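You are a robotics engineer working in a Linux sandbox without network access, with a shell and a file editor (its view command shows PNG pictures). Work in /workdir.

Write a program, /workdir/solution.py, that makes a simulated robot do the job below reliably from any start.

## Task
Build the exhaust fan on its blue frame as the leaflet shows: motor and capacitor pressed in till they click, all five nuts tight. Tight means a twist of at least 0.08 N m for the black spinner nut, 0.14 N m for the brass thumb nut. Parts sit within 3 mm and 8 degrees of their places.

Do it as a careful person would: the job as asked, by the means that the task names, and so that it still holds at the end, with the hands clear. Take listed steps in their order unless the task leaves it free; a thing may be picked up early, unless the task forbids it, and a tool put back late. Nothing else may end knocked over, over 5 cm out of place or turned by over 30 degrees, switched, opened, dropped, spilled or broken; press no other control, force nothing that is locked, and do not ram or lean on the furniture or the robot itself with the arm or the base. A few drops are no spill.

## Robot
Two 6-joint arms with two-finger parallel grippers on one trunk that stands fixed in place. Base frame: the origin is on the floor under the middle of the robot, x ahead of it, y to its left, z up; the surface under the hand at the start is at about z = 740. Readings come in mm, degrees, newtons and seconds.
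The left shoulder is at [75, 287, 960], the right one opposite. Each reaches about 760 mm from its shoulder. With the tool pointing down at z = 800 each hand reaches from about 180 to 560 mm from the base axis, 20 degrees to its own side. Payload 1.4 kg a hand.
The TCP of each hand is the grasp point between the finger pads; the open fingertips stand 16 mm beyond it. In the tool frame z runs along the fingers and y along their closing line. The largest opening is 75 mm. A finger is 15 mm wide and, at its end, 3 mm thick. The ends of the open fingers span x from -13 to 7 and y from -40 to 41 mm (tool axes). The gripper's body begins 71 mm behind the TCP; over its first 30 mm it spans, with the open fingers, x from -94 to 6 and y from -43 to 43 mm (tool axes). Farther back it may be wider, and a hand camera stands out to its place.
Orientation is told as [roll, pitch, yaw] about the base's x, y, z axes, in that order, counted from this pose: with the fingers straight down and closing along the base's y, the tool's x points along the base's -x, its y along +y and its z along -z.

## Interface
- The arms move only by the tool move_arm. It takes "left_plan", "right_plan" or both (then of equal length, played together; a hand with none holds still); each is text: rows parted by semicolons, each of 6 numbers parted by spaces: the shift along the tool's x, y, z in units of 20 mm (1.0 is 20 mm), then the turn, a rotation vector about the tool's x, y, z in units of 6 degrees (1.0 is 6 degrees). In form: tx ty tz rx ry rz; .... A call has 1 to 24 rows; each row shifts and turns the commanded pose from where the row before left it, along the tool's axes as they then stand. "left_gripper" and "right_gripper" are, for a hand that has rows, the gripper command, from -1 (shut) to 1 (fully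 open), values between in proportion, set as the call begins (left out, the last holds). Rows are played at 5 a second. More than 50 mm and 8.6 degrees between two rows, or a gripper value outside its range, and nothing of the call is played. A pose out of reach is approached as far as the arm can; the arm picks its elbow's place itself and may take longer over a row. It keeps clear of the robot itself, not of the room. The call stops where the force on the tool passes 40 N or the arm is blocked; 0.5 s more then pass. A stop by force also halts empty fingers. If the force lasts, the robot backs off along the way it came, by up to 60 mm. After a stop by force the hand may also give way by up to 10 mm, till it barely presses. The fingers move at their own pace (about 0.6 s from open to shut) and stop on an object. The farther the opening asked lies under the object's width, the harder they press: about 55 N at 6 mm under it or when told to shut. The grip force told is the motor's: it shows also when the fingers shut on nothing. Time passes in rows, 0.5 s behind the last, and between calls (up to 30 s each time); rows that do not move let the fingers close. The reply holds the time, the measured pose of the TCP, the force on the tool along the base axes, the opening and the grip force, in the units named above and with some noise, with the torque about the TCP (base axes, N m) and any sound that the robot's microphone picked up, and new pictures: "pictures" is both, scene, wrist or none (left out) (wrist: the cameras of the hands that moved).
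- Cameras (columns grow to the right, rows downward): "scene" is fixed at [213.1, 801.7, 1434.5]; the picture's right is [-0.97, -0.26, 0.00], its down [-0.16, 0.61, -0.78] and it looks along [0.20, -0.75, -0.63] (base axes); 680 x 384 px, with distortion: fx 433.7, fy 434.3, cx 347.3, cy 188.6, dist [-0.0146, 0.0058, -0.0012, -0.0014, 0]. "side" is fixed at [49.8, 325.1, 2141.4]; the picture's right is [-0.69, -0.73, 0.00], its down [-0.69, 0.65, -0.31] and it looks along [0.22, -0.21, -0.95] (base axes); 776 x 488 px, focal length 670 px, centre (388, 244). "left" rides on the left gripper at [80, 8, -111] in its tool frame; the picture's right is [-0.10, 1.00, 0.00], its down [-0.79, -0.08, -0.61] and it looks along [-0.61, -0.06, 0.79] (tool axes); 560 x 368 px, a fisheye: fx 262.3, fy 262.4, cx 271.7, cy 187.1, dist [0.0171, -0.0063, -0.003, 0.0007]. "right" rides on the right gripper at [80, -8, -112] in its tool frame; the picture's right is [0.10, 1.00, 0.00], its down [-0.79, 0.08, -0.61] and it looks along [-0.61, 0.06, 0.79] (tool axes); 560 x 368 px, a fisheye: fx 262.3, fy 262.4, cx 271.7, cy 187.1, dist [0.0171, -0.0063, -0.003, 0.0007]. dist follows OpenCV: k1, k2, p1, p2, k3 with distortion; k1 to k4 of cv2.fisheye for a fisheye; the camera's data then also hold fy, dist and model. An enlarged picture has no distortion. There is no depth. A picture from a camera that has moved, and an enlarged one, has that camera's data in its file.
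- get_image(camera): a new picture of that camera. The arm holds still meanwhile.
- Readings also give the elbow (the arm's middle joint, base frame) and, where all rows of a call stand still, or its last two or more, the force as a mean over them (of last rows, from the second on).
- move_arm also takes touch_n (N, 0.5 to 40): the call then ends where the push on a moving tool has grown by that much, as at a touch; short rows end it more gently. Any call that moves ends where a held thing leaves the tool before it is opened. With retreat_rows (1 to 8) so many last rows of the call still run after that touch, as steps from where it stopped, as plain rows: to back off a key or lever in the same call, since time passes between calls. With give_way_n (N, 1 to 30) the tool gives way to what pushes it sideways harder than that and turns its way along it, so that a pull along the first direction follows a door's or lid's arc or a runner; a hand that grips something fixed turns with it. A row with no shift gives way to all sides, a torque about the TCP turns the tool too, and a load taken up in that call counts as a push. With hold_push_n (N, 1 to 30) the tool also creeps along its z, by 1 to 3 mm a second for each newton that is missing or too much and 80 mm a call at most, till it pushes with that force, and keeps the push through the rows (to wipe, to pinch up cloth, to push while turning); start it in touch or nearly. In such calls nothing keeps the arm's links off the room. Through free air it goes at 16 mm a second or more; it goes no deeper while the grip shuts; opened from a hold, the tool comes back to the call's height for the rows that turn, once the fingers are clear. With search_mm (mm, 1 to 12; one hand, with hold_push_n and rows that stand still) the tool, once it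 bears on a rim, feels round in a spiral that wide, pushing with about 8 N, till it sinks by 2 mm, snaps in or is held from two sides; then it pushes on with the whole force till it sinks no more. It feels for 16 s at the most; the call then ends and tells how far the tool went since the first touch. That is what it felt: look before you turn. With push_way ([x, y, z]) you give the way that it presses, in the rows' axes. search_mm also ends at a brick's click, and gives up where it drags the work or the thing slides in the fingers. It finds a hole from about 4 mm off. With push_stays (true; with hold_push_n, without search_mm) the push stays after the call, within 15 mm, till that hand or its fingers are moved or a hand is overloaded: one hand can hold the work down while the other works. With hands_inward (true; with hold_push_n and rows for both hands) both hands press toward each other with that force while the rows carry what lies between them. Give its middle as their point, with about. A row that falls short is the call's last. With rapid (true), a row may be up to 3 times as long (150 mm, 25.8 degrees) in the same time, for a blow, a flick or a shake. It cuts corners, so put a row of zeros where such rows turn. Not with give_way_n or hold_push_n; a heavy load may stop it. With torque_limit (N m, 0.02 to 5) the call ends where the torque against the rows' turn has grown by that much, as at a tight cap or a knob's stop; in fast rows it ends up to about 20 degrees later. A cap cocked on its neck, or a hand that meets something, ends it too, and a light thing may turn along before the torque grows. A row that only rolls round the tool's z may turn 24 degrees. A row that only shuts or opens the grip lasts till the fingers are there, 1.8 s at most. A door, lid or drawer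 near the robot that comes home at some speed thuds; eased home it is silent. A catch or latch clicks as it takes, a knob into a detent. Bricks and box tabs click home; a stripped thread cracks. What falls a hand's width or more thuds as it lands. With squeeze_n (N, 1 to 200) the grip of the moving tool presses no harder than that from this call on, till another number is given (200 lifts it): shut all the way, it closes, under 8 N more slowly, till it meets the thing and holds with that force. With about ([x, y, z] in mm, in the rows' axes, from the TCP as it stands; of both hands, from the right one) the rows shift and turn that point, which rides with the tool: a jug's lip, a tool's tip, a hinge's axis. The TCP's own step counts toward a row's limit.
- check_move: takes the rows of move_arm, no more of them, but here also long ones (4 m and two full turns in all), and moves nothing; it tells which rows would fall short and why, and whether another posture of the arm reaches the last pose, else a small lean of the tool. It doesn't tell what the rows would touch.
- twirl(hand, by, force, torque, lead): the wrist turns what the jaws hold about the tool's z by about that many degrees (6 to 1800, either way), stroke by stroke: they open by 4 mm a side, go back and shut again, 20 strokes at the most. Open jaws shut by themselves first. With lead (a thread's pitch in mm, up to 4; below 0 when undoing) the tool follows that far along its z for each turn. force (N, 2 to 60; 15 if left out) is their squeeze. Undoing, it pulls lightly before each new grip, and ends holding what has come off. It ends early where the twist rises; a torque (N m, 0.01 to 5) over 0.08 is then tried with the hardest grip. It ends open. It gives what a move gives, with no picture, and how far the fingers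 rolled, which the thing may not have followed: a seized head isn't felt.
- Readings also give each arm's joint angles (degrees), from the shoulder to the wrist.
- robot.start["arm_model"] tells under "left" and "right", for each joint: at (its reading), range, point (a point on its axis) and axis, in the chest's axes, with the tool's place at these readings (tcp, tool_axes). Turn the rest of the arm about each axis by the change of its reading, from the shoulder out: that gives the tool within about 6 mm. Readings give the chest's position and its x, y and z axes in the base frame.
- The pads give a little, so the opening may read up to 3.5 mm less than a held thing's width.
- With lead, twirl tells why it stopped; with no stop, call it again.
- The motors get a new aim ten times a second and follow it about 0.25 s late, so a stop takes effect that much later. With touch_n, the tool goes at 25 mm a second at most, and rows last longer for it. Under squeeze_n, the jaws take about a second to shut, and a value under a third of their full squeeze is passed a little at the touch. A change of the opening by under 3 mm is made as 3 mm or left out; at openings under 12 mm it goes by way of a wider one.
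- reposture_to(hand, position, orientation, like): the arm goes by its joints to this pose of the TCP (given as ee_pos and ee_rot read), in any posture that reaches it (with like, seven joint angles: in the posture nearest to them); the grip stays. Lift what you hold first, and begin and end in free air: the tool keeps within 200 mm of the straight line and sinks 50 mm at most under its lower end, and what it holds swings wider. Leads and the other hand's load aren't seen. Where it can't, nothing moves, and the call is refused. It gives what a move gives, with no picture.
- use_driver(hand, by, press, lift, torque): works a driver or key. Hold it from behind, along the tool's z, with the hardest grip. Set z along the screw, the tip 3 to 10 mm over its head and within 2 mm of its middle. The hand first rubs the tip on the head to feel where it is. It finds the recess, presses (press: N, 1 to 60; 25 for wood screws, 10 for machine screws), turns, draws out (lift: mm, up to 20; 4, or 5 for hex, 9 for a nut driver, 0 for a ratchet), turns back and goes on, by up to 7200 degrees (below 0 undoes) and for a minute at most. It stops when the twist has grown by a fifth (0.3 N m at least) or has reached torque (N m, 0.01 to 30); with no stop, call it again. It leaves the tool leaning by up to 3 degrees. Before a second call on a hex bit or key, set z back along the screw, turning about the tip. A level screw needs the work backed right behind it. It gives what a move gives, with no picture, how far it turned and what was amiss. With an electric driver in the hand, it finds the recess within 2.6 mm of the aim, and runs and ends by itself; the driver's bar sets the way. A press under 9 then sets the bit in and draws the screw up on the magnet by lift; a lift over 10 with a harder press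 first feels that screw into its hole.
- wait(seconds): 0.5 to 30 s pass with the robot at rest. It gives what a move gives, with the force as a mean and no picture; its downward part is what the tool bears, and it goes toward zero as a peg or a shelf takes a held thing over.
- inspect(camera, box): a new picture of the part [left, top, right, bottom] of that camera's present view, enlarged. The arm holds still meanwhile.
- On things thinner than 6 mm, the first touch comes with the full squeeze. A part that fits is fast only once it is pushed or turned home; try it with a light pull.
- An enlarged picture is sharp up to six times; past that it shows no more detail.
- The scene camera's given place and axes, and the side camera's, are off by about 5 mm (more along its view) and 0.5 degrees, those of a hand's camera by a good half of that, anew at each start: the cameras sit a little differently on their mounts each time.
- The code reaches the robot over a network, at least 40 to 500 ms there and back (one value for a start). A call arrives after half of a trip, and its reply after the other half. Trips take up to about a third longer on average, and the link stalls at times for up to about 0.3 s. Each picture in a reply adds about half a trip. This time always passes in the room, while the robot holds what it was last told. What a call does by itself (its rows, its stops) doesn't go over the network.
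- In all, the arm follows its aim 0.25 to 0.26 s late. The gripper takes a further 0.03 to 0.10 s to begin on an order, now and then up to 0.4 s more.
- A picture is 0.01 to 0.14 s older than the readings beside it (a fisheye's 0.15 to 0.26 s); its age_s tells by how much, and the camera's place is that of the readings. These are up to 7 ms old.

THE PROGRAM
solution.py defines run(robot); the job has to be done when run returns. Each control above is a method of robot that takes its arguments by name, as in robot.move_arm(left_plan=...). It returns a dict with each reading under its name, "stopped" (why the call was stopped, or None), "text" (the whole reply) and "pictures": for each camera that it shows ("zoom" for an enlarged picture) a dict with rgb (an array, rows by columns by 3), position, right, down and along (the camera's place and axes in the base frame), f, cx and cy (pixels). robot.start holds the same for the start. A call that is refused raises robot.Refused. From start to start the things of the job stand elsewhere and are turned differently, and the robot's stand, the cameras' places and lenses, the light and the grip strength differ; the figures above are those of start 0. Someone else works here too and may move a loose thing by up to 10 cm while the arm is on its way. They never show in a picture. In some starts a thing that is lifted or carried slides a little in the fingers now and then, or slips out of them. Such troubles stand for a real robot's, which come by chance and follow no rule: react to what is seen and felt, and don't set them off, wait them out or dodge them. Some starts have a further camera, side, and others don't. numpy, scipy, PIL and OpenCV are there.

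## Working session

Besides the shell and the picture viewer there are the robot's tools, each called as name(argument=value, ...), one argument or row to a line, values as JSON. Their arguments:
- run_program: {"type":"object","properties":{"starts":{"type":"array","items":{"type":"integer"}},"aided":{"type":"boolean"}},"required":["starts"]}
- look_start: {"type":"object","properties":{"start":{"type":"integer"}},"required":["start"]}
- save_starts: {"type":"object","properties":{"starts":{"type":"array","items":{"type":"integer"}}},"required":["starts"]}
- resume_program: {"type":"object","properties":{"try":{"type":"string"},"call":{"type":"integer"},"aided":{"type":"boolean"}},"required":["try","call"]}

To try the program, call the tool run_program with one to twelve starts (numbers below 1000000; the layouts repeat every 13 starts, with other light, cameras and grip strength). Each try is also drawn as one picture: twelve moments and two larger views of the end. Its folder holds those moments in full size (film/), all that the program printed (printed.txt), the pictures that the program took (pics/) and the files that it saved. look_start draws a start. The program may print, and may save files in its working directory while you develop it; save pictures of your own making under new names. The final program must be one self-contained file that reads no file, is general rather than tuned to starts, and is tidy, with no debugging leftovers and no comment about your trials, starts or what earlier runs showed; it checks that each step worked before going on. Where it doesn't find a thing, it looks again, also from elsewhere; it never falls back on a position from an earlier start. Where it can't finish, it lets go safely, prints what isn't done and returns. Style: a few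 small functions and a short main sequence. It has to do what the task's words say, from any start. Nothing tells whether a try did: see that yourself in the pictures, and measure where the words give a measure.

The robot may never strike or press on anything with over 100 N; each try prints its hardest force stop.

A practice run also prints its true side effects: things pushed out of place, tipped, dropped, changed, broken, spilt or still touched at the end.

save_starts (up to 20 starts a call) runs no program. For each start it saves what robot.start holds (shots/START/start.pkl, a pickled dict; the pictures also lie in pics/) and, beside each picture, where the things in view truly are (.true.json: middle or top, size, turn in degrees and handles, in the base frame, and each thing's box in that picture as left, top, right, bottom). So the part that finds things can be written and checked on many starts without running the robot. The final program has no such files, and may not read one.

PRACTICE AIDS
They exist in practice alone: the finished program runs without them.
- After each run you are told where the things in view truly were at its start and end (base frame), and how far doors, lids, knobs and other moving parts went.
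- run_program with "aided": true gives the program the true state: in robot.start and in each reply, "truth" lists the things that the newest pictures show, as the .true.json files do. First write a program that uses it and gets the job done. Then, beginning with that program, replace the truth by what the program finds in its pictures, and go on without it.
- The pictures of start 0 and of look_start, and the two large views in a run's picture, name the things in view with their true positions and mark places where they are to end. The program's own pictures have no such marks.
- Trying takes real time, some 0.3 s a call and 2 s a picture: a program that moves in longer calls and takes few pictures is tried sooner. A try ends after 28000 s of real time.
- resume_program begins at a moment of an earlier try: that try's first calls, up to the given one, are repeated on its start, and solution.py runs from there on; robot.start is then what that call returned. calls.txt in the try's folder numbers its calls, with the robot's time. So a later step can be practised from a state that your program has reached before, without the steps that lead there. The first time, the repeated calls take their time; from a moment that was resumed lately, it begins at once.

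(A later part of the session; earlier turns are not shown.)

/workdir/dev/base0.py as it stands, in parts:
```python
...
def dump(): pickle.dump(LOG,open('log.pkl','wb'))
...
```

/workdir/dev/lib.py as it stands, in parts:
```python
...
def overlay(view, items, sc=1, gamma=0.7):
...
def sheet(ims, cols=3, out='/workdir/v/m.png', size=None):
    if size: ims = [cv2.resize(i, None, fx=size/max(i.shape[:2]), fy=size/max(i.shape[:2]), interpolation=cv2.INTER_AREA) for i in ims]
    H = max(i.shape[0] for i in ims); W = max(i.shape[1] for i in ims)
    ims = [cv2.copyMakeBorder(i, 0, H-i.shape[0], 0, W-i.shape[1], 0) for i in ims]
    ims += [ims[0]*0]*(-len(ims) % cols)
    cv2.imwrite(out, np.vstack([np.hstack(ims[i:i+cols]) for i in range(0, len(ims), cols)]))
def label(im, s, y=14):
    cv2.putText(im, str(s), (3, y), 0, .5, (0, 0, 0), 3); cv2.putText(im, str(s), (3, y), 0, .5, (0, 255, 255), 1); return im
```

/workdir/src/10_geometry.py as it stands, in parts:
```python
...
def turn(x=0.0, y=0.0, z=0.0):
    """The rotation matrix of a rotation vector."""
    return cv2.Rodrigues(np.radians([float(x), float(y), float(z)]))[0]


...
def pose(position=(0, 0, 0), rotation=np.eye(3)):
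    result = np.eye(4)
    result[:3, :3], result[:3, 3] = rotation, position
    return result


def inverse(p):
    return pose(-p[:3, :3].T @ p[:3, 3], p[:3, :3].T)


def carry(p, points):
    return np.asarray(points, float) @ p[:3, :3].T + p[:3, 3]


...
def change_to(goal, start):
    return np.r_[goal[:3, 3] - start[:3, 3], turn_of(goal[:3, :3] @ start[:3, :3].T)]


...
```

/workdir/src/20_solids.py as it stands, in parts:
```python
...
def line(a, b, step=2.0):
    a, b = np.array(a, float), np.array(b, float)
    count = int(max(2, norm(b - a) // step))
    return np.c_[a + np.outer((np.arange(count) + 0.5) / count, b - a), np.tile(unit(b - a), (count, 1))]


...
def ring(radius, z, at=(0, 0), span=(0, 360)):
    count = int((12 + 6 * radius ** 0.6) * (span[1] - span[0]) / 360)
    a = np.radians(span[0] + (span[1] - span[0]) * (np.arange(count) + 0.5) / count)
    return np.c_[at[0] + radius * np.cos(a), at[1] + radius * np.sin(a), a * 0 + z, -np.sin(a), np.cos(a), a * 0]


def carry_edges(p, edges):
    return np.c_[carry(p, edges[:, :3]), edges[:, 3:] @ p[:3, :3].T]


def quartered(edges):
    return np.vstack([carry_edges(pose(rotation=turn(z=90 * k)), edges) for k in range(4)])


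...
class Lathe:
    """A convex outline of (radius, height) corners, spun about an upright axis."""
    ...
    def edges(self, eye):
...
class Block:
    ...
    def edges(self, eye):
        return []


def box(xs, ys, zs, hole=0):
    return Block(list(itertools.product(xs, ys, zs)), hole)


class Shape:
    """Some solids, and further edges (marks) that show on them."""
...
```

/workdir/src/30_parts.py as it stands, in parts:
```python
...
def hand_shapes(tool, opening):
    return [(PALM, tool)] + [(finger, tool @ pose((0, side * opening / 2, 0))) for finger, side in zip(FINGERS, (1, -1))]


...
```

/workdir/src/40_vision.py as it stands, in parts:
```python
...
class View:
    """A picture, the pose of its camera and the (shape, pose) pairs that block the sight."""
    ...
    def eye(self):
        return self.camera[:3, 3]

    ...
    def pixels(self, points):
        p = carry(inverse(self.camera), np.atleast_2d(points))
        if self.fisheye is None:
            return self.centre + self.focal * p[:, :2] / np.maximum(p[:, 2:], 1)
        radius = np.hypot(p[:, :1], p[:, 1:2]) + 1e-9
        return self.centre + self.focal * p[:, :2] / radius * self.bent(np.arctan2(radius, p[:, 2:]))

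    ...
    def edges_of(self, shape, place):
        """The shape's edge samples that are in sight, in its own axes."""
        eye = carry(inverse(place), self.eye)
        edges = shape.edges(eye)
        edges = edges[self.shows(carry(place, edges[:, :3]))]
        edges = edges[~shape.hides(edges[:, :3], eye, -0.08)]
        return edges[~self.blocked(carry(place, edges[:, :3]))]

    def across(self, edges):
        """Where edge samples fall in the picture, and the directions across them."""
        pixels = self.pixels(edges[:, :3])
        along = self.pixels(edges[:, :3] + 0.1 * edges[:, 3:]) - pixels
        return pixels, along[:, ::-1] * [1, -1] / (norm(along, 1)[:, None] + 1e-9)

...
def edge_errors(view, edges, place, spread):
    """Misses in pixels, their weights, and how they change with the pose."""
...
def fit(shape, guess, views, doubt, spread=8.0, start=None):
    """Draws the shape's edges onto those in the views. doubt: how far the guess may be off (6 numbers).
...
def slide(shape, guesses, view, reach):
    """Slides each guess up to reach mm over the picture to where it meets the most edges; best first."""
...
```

View /workdir/v/m.png

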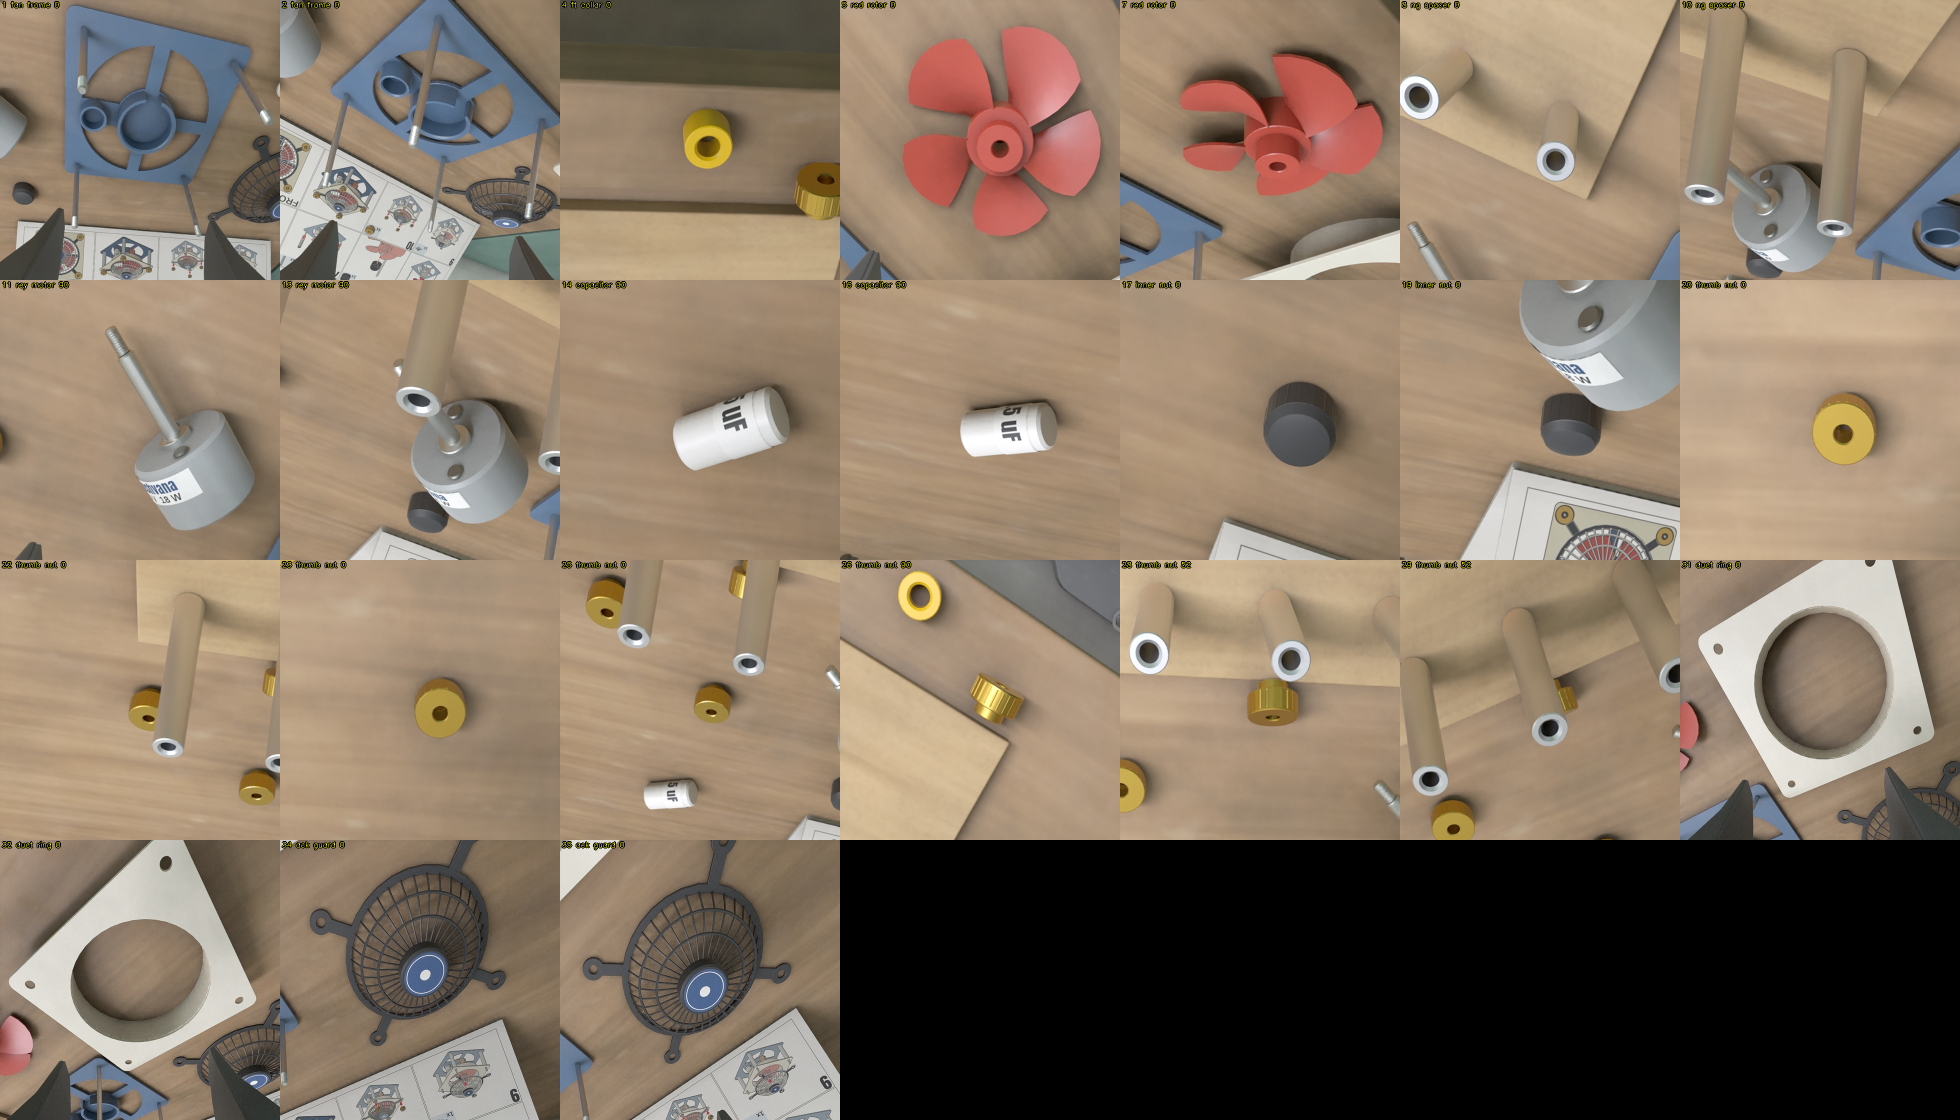

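```bash
cd /workdir; cat > dev/t3.py <<'E'
import sys; sys.path.insert(0,'/workdir/dev')
from lib import *
V=pickle.load(open('runs/010_start4/views.pkl','rb'))+pickle.load(open('runs/010_start5/views.pkl','rb'))
print([(i,d['t']['name'].split()[-1]) for i,d in enumerate(V)])
ims=[]
for i in map(int,sys.argv[1:]):
    d=V[i]; v=View(d['pic'],d['camera']); ims.append(label(overlay(v,[]),f"{i} {d['t']['name'][-9:]} {d['t']['tilt']}"))
sheet(ims,3)
E
python3 dev/t3.py 27 12 15 7 42 43
```

```text
[(0, 'frame'), (1, 'frame'), (2, 'frame'), (3, 'collar'), (4, 'collar'), (5, 'rotor'), (6, 'rotor'), (7, 'rotor'), (8, 'spacer'), (9, 'spacer'), (10, 'spacer'), (11, 'motor'), (12, 'motor'), (13, 'motor'), (14, 'capacitor'), (15, 'capacitor'), (16, 'capacitor'), (17, 'nut'), (18, 'nut'), (19, 'nut'), (20, 'nut'), (21, 'nut'), (22, 'nut'), (23, 'nut'), (24, 'nut'), (25, 'nut'), (26, 'nut'), (27, 'nut'), (28, 'nut'), (29, 'nut'), (30, 'nut'), (31, 'ring'), (32, 'ring'), (33, 'ring'), (34, 'guard'), (35, 'guard'), (36, 'guard'), (37, 'collar'), (38, 'collar'), (39, 'collar'), (40, 'spacer'), (41, 'spacer'), (42, 'spacer'), (43, 'motor'), (44, 'motor'), (45, 'motor'), (46, 'capacitor'), (47, 'capacitor'), (48, 'capacitor'), (49, 'nut'), (50, 'nut'), (51, 'nut'), (52, 'nut'), (53, 'nut'), (54, 'nut'), (55, 'nut'), (56, 'nut'), (57, 'nut'), (58, 'nut'), (59, 'nut'), (60, 'nut'), (61, 'frame'), (62, 'frame'), (63, 'frame'), (64, 'rotor'), (65, 'rotor'), (66, 'rotor'), (67, 'ring'), (68, 'ring'), (69, 'guard'), (70, 'guard'), (71, 'guard'), (72, 'spacer'), (73, 'spacer'), (74, 'spacer'), (75, 'nut'), (76, 'nut'), (77, 'nut')]
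```

View /workdir/v/m.png

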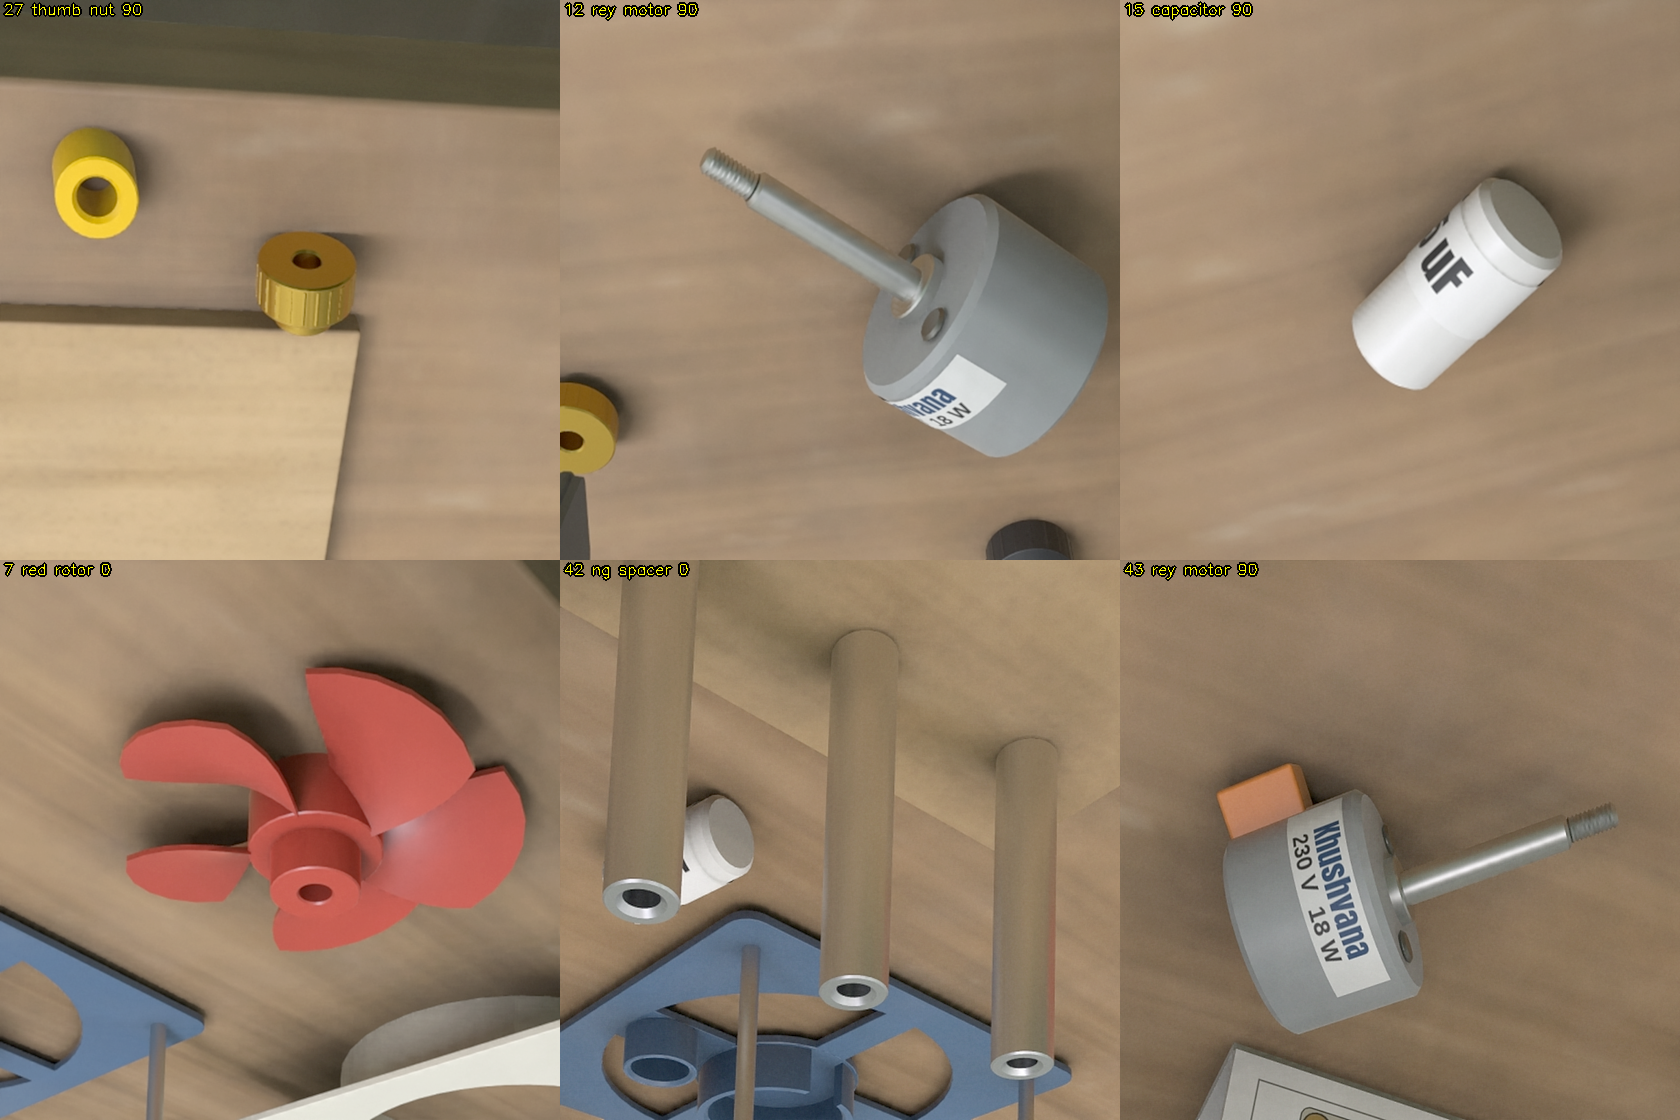

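```bash
cd /workdir; cat > dev/dims.py <<'E'
import sys; sys.path.insert(0,'/workdir/dev')
from lib import *
V=pickle.load(open('runs/010_start4/views.pkl','rb'))+pickle.load(open('runs/010_start5/views.pkl','rb'))
def sq(h,z,cut=0,step=5): return quartered(line([h,-h+cut,z],[h,h-cut,z],step))
def duct(p): return Shape(box((-80,80),(-80,80),(33-p['t'],33),hole=p['ri']),Lathe([(p['ri'],0),(p['ri']+2.5,0),(p['ri']+2.5,32),(p['ri'],32)],rings=[(p['ri'],0)],limbs=[]),
    marks=[sq(p['h'],33,10),ring(p['ri'],33),quartered(ring(p['hr'],33,(66,66)))])
def guard(p): return Shape(Lathe([(0,p['hb']),(p['hub'],p['hb']),(p['hub'],p['ht']),(p['hc'],39),(0,39)],rings=[(p['hub'],p['ht']),(p['b'],39),(p['w'],39),(p['d'],39)],limbs=[]),
    marks=[ring(p['ro'],p['t']),quartered(np.vstack([ring(p['hr'],p['t'],(66,66)),ring(p['lr'],p['t'],(66,66),(-80,170))]+[carry_edges(pose(rotation=turn(z=45)),line([70,s*p['aw'],p['t']],[83,s*p['aw'],p['t']],3)) for s in(1,-1)]))])
def motor(p): return Shape(Lathe([(0,0),(25-p['c'],0),(p['r'],p['c']),(p['r'],p['h']-p['c']),(25-p['c'],p['h']),(0,p['h'])]),Lathe([(0,30),(p['br'],30),(p['br'],p['bh']),(0,p['bh'])],rings=[(p['br'],p['bh'])],limbs=[]),
    Lathe([(0,37),(p['sr'],37),(p['sr'],p['sh']),(0,p['sh'])],rings=[(p['sr'],p['sh'])]),Lathe([(0,80),(p['tr'],80),(p['tr'],91.3),(2.3,92),(0,92)],rings=[(2.3,92)],limbs=[(83,91)]))
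M=dict(
 nut=('thumb',lambda p:Shape(Lathe([(p['ri'],p['n']),(p['r'],p['n']),(p['r'],15-p['c']),(p['rt'],15),(p['ri'],15)],rings=[(p['r'],p['n']),(p['rt'],15),(p['ri'],15)]),Lathe([(p['ri'],0),(p['rn'],0),(p['rn'],6),(p['ri'],6)],rings=[(p['rn'],0),(p['ri'],0)],limbs=[(0,4.5)])),dict(ri=3.2,n=5.5,r=11,rt=10.7,rn=6),dict(c=.4)),
 collar=('collar',lambda p:Shape(Lathe([(p['ri'],1),(p['rc'],0),(p['r'],0),(p['r'],12),(p['rc'],12),(p['ri'],12-p['c'])])),dict(ri=4.3,rc=5.3,r=8.4,c=1),{}),
 spinner=('spinner',lambda p:Shape(Lathe([(0,p['b']),(p['r'],p['b']),(p['r'],p['h']),(p['rt'],18),(0,18)])),dict(r=12.9,h=15,rt=10.5,b=0),{}),
 spacer=('spacer',lambda p:Shape(Lathe([(p['ri'],1),(p['rc'],0),(p['r'],0),(p['r'],76-.3),(p['rt'],76),(p['rc'],76),(p['ri'],76-p['c'])],rings=[(p['r'],0),(p['rt'],76),(p['rc'],76),(p['ri'],76-p['c'])])),dict(ri=3.3,rc=4.3,r=6.5,rt=6.3,c=1),{}),
 cap=('capacitor',lambda p:Shape(Lathe([(0,0),(p['rb'],0),(p['r'],p['cb']),(p['r'],40-p['c']),(p['rt'],40),(0,40)],limbs=[(2,17)]),Lathe([(0,p['l0']),(p['rl'],p['l0']),(p['rl'],p['l1']),(0,p['l1'])])),dict(rb=8.5,r=10,cb=1.5,c=1.5,rt=8.5,l0=18,l1=34,rl=10.2),{}),
 rotor=('rotor',lambda p:Shape(Lathe([(4.4,0),(p['rh'],0),(p['rh'],p['h']),(4.4,p['h'])],rings=[(p['rh'],p['h'])],limbs=[]),Lathe([(p['ri'],p['h']),(p['rb'],p['h']),(p['rb'],30),(p['ri'],30)],rings=[(p['rb'],p['h']),(p['rb'],30),(p['ri'],30)])),dict(rh=17,h=20,ri=4.4,rb=11),{}),
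 duct=('duct',duct,dict(ri=57,h=80,hr=4),dict(t=3)),
 guard=('guard',guard,dict(hub=21,ht=37,b=18.5,w=16.3,d=4.7,ro=63,t=3,hr=3.6,lr=9,aw=4.5),dict(hb=28,hc=19.5)),
 motor=('motor',motor,dict(c=1.7,r=25,h=35,br=7.5,bh=37,sr=4,sh=81,tr=2.9),{}))
def hyps(t,S,name):
    c=np.array(t['centre'])-[5.4,0,0]
    if t['tilt']==0: return [pose((c[0],c[1],t['foot_top_z'][0]),turn(z=t['yaw']))]
    return [pose(c,turn(z=a)@turn(y=t['tilt']))@pose(-S.middle) for a in range(0,360,12)]
name=sys.argv[1]; word,make,p,fix=M[name]; S=make({**p,**fix}); D=[]
for i,d in enumerate(V):
    if word not in d['t']['name']: continue
    v=View(d['pic'],d['camera'],hand_shapes(d['tool'],d['opening'])); doubt=[20,20,2,.4,.4,3] if d['t']['tilt']==0 else [20,20,2,5,5,5]
    g=slide(S,hyps(d['t'],S,name),v,14)[:4]
    if not g: continue
    P,q,g0=max(((*fit(S,s,[v],doubt,8),s) for s in g),key=lambda r:r[1])
    if q>.3: D.append([v,P,g0,doubt,i,q])
keys=list(p)
for it in range(7):
    S=make({**p,**fix}); Sd=[make({**p,**fix,k:p[k]+1e-3}) for k in keys]; A=np.eye(len(keys))*.3; b=np.zeros(len(keys)); sp=[8,6,4,3,2,2,2][it]
    for d in D:
        v,P,g0,doubt=d[:4]; P,d[5]=fit(S,g0,[v],doubt,max(2.1,sp*.7),P); d[1]=P; eye=carry(inverse(P),v.eye); E=S.edges(eye); vis=v.edges_of(S,P); ok=(abs(E[:,None]-vis[None]).sum(2)<1e-9).any(1)
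        m,c,J=edge_errors(v,E[ok],P,sp); u,n=v.across(carry_edges(P,E[ok]))
        K=np.array([((v.pixels(carry(P,e[ok,:3]))-u)*n).sum(1)/1e-3 if len(e:=s.edges(eye))==len(E) else m*0 for s in Sd]).T
        W=c/(1+(m/sp)**2)**2*400/len(m); H=np.linalg.inv(J.T@(J*W[:,None])+np.diag(1/np.square(doubt))); JK=J.T@(K*W[:,None]); rhs=J.T@(W*m)+change_to(g0,P)/np.square(doubt)
        A+=K.T@(K*W[:,None])-JK.T@H@JK; b+=K.T@(W*m)-JK.T@H@rhs
    for k,x in zip(keys,np.linalg.solve(A,b)): p[k]=round(float(p[k]+x),2)
print(name,p,'\n q',np.array([d[5] for d in D]),'\n dz',np.array([carry(d[1],S.middle)[2]-carry(d[2],S.middle)[2] for d in D]))
D.sort(key=lambda d:-d[5]); pickle.dump([label(overlay(d[0],[(S,d[1])]),d[4]) for d in (D[0],D[len(D)//2])],open(f'v/dim_{name}.pkl','wb'))
E
for n in nut collar spinner spacer cap rotor duct guard motor; do python3 dev/dims.py $n; done; python3 - <<'E'
import sys; sys.path.insert(0,'/workdir/dev')
from lib import *
sheet([pickle.load(open(f'v/dim_{n}.pkl','rb'))[1] for n in 'nut collar spinner spacer cap rotor duct guard motor'.split()],3)
E
```

```text
nut {'ri': 3.46, 'n': 5.77, 'r': 11.52, 'rt': 11.43, 'rn': 6.24} 
 q [0.75 0.83 0.64 0.85 0.89 0.93 0.5  0.88 0.66 0.36 0.8  0.98 0.93 0.82 0.99 0.97 0.67 0.93 0.94 0.96 0.97 0.94] 
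 dz [-4.02 -3.87 -4.32 -4.64 -3.68 -7.58 -1.57 -1.86  0.34  0.65 -3.57 -4.41 -5.1  -3.66 -4.21 -5.03 -4.01 -1.86 -3.18  1.85  2.47  0.86]
collar {'ri': 4.45, 'rc': 4.47, 'r': 9.02, 'c': 0.53} 
 q [0.92 0.76 0.91 0.71 0.73] 
 dz [-2.31 -5.1  -4.78 -4.68 -6.54]
spinner {'r': 12.88, 'h': 14.09, 'rt': 10.85, 'b': 2.14} 
 q [0.8  0.84 0.75 0.9  0.9  0.41] 
 dz [ 0.15  1.58  0.17  0.09  0.14 -2.95]
spacer {'ri': 3.43, 'rc': 4.65, 'r': 6.98, 'rt': 6.7, 'c': 1.26} 
 q [0.69 0.72 0.82 0.7  0.6  0.77 0.65 0.65] 
 dz [-2.9  -1.52 -2.02 -2.4  -1.16 -2.3   2.68  2.54]
cap {'rb': 8.35, 'r': 9.93, 'cb': 1.23, 'c': 1.41, 'rt': 8.52, 'l0': 17.89, 'l1': 33.85, 'rl': 10.2} 
 q [0.74 0.78 0.76 0.68 0.7  0.46] 
 dz [-0.52  1.72 -0.28  2.2  -1.18 -2.22]
rotor {'rh': 17.89, 'h': 18.07, 'ri': 4.43, 'rb': 11.83} 
 q [0.94 0.89 0.78 0.9  0.89 0.78] 
 dz [ 0.92  0.82 -0.62  0.09 -0.07 -0.82]
duct {'ri': 61.0, 'h': 80.05, 'hr': 3.79} 
 q [0.98 0.97 0.98 0.99 1.  ] 
 dz [-1.42  2.07  5.81 -0.38 -0.8 ]
guard {'hub': 20.62, 'ht': 35.89, 'b': 19.01, 'w': 16.79, 'd': 4.64, 'ro': 60.61, 't': 2.56, 'hr': 3.69, 'lr': 9.58, 'aw': 5.38} 
 q [0.76 0.74 0.82 0.77 0.8  0.7 ] 
 dz [-0.67  0.45  4.91  0.09 -0.28 -0.02]
motor {'c': 1.88, 'r': 25.04, 'h': 35.99, 'br': 7.69, 'bh': 39.01, 'sr': 3.92, 'sh': 80.68, 'tr': 2.7} 
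 q [0.66 0.68 0.67 0.59 0.54 0.53] 
 dz [0.57 1.36 0.15 4.69 3.92 0.85]
```

View /workdir/v/m.png

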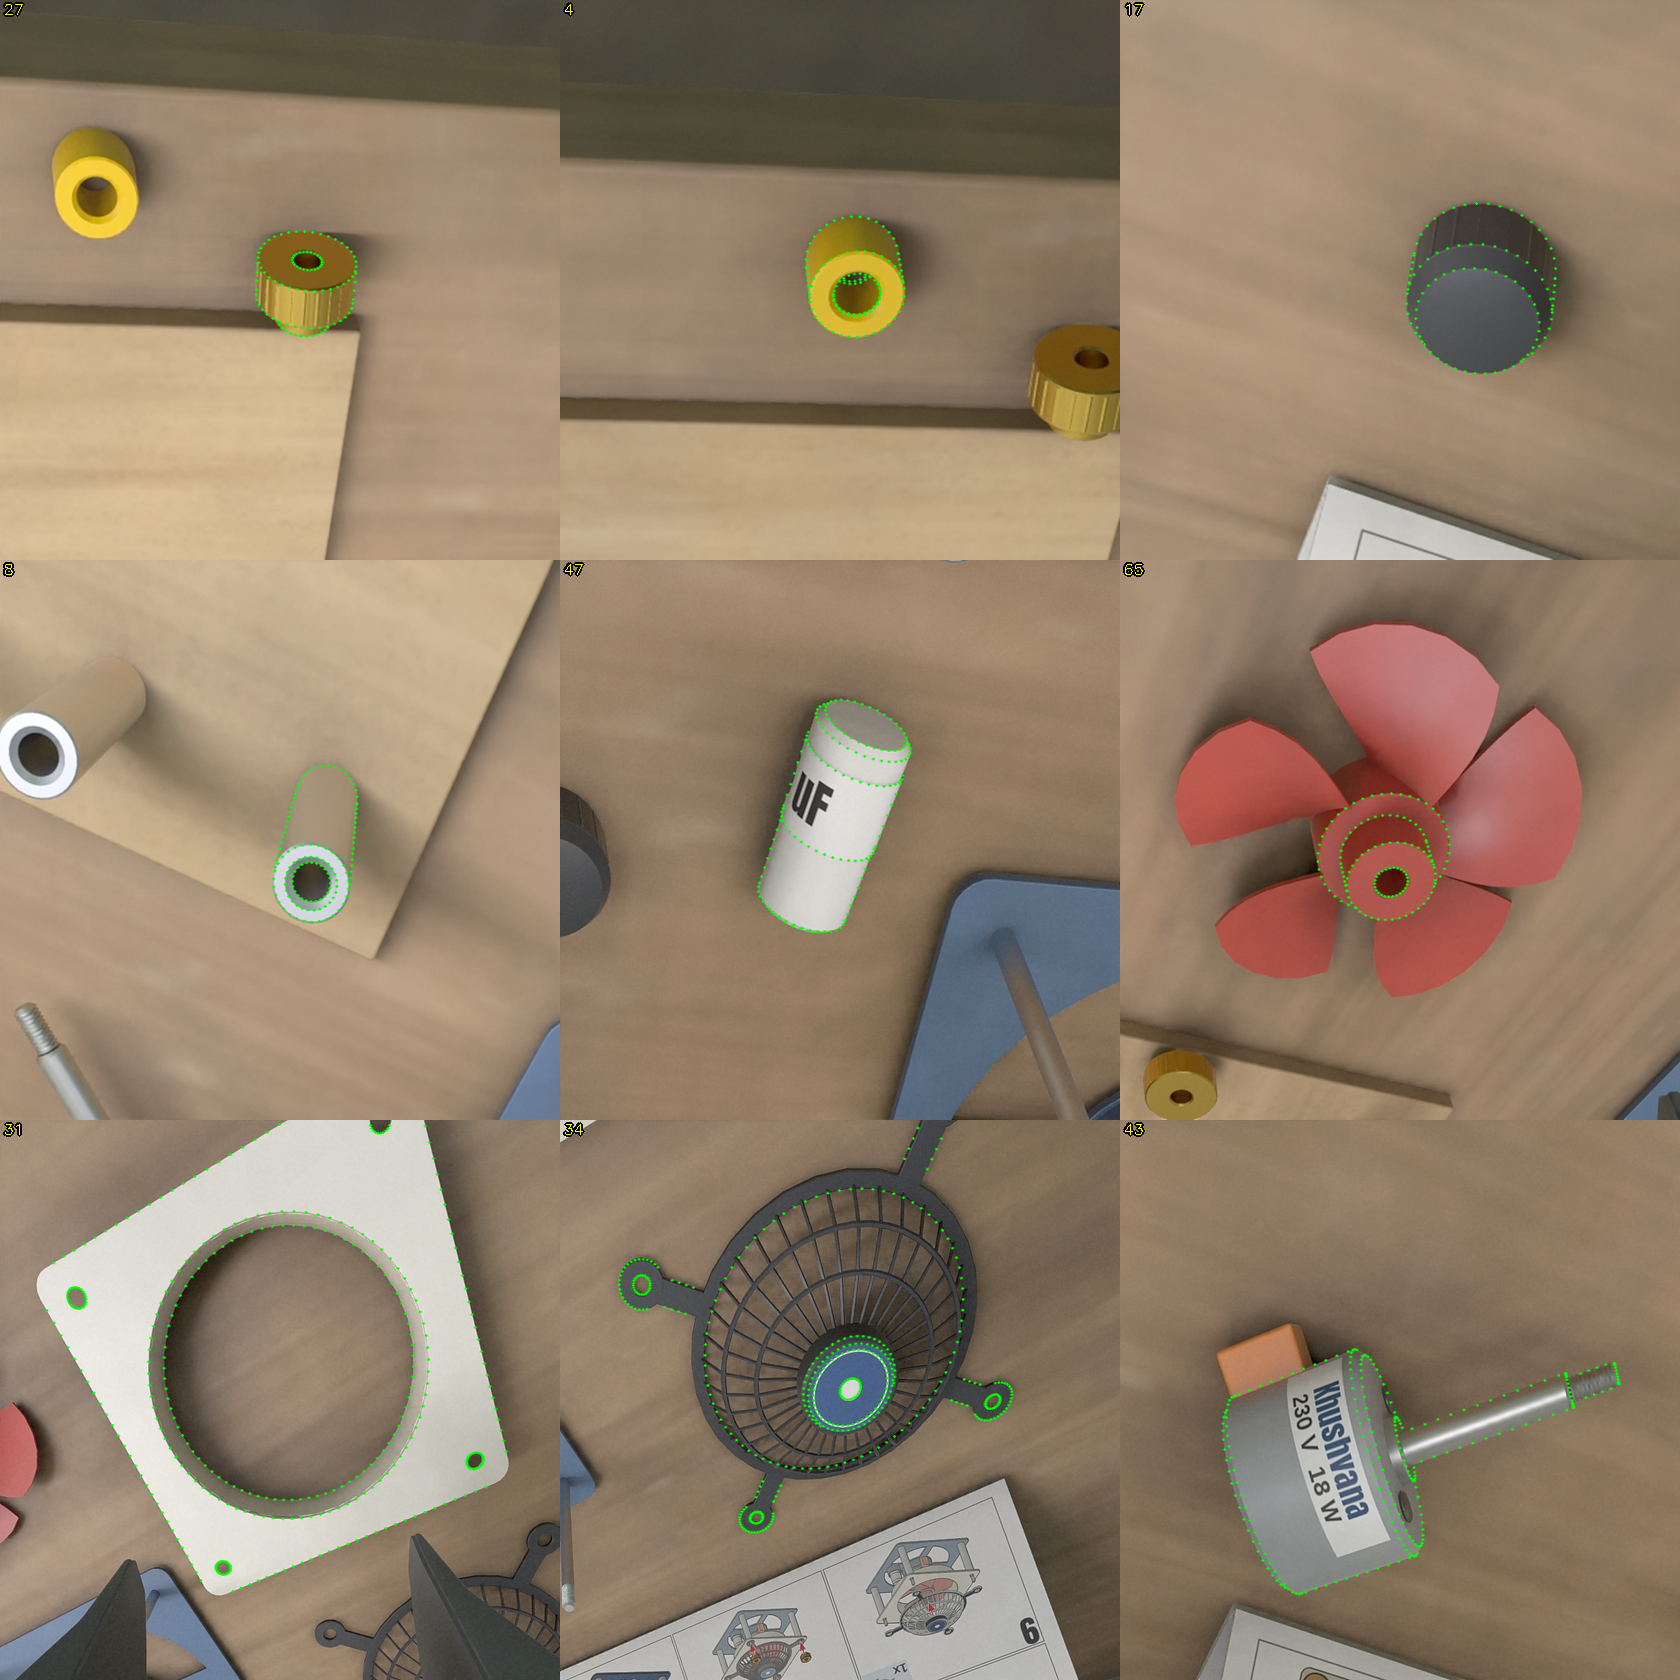

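```bash
cd /workdir; python3 - <<'E'
s=open('dev/dims.py').read()
s=s.replace("doubt=[20,20,2,.4,.4,3] if d['t']['tilt']==0 else [20,20,2,5,5,5]","doubt=[20,20,.25,.2,.2,3] if d['t']['tilt']==0 else [20,20,.5,5,5,5]")
s=s.replace("dict(ri=3.2,n=5.5,r=11,rt=10.7,rn=6)","dict(ri=3.4,n=5.8,r=11.2,rt=11.1,rn=6.1)")
s=s.replace("lambda p:Shape(Lathe([(p['ri'],1),(p['rc'],0),(p['r'],0),(p['r'],12),(p['rc'],12),(p['ri'],12-p['c'])])),dict(ri=4.3,rc=5.3,r=8.4,c=1),{})","lambda p:Shape(Lathe([(p['ri'],1),(p['rc'],0),(p['r'],0),(p['r'],12),(p['rc'],12),(p['ri'],11)],rings=[(p['r'],p['z0']),(p['r'],12),(p['ri'],12-p['c'])])),dict(ri=4.35,r=8.8,c=1,z0=0),dict(rc=5.4))")
s=s.replace("dict(ri=3.3,rc=4.3,r=6.5,rt=6.3,c=1)","dict(ri=3.4,rc=4.6,r=6.9,rt=6.6,c=1.2)").replace("dict(rh=17,h=20,ri=4.4,rb=11)","dict(rh=17.9,h=18,ri=4.4,rb=11.8)").replace("dict(ri=57,","dict(ri=61,").replace("ro=63,","ro=66,")
open('dev/dims.py','w').write(s)
E
for n in nut collar spinner spacer cap rotor duct guard; do python3 dev/dims.py $n | grep -v '^ q'; done; python3 - <<'E'
import sys; sys.path.insert(0,'/workdir/dev')
from lib import *
V=pickle.load(open('runs/010_start4/views.pkl','rb'))+pickle.load(open('runs/010_start5/views.pkl','rb'))
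ims=[]
for i in(36,71,33,44,2,63): ims.append(label(overlay(View(V[i]['pic'],V[i]['camera']),[],1,.55),i))
sheet(ims,3)
E
```

```text
nut {'ri': 3.42, 'n': 5.93, 'r': 11.38, 'rt': 11.29, 'rn': 5.84} 
 dz [-0.2  -0.16 -0.1  -0.15 -0.   -0.19 -0.68  0.8   0.11 -0.43 -0.14 -0.32 -0.27 -0.15 -0.26 -0.23 -0.1   0.19 -0.12  0.22  0.25  0.18]
collar {'ri': 4.38, 'r': 8.89, 'c': 0.57, 'z0': 0.95} 
 dz [ 0.47  0.12  0.04 -0.19 -0.43]
spinner {'r': 12.9, 'h': 14.09, 'rt': 10.86, 'b': 2.08} 
 dz [-0.13  0.44 -0.11 -0.13 -0.1  -0.19]
spacer {'ri': 3.43, 'rc': 4.63, 'r': 6.99, 'rt': 6.76, 'c': 1.19} 
 dz [-0.15 -0.08 -0.73 -0.1  -0.02 -0.33  0.2   0.14  0.29]
cap {'rb': 8.44, 'r': 9.93, 'cb': 1.22, 'c': 1.4, 'rt': 8.51, 'l0': 17.85, 'l1': 33.86, 'rl': 10.2} 
 dz [-0.54  1.09 -0.3   1.05 -0.81 -0.1 ]
rotor {'rh': 17.89, 'h': 18.09, 'ri': 4.44, 'rb': 11.84} 
 dz [ 0.18  0.24 -0.12  0.01 -0.01 -0.16]
duct {'ri': 60.98, 'h': 80.05, 'hr': 3.79} 
 dz [-1.18  1.19  0.35 -0.22 -0.33]
guard {'hub': 20.64, 'ht': 35.5, 'b': 19.08, 'w': 15.96, 'd': 4.64, 'ro': 67.26, 't': 1.54, 'hr': 3.27, 'lr': 9.92, 'aw': 5.54} 
 dz [-0.17  0.07  0.25 -0.06  0.12 -0.15]
```

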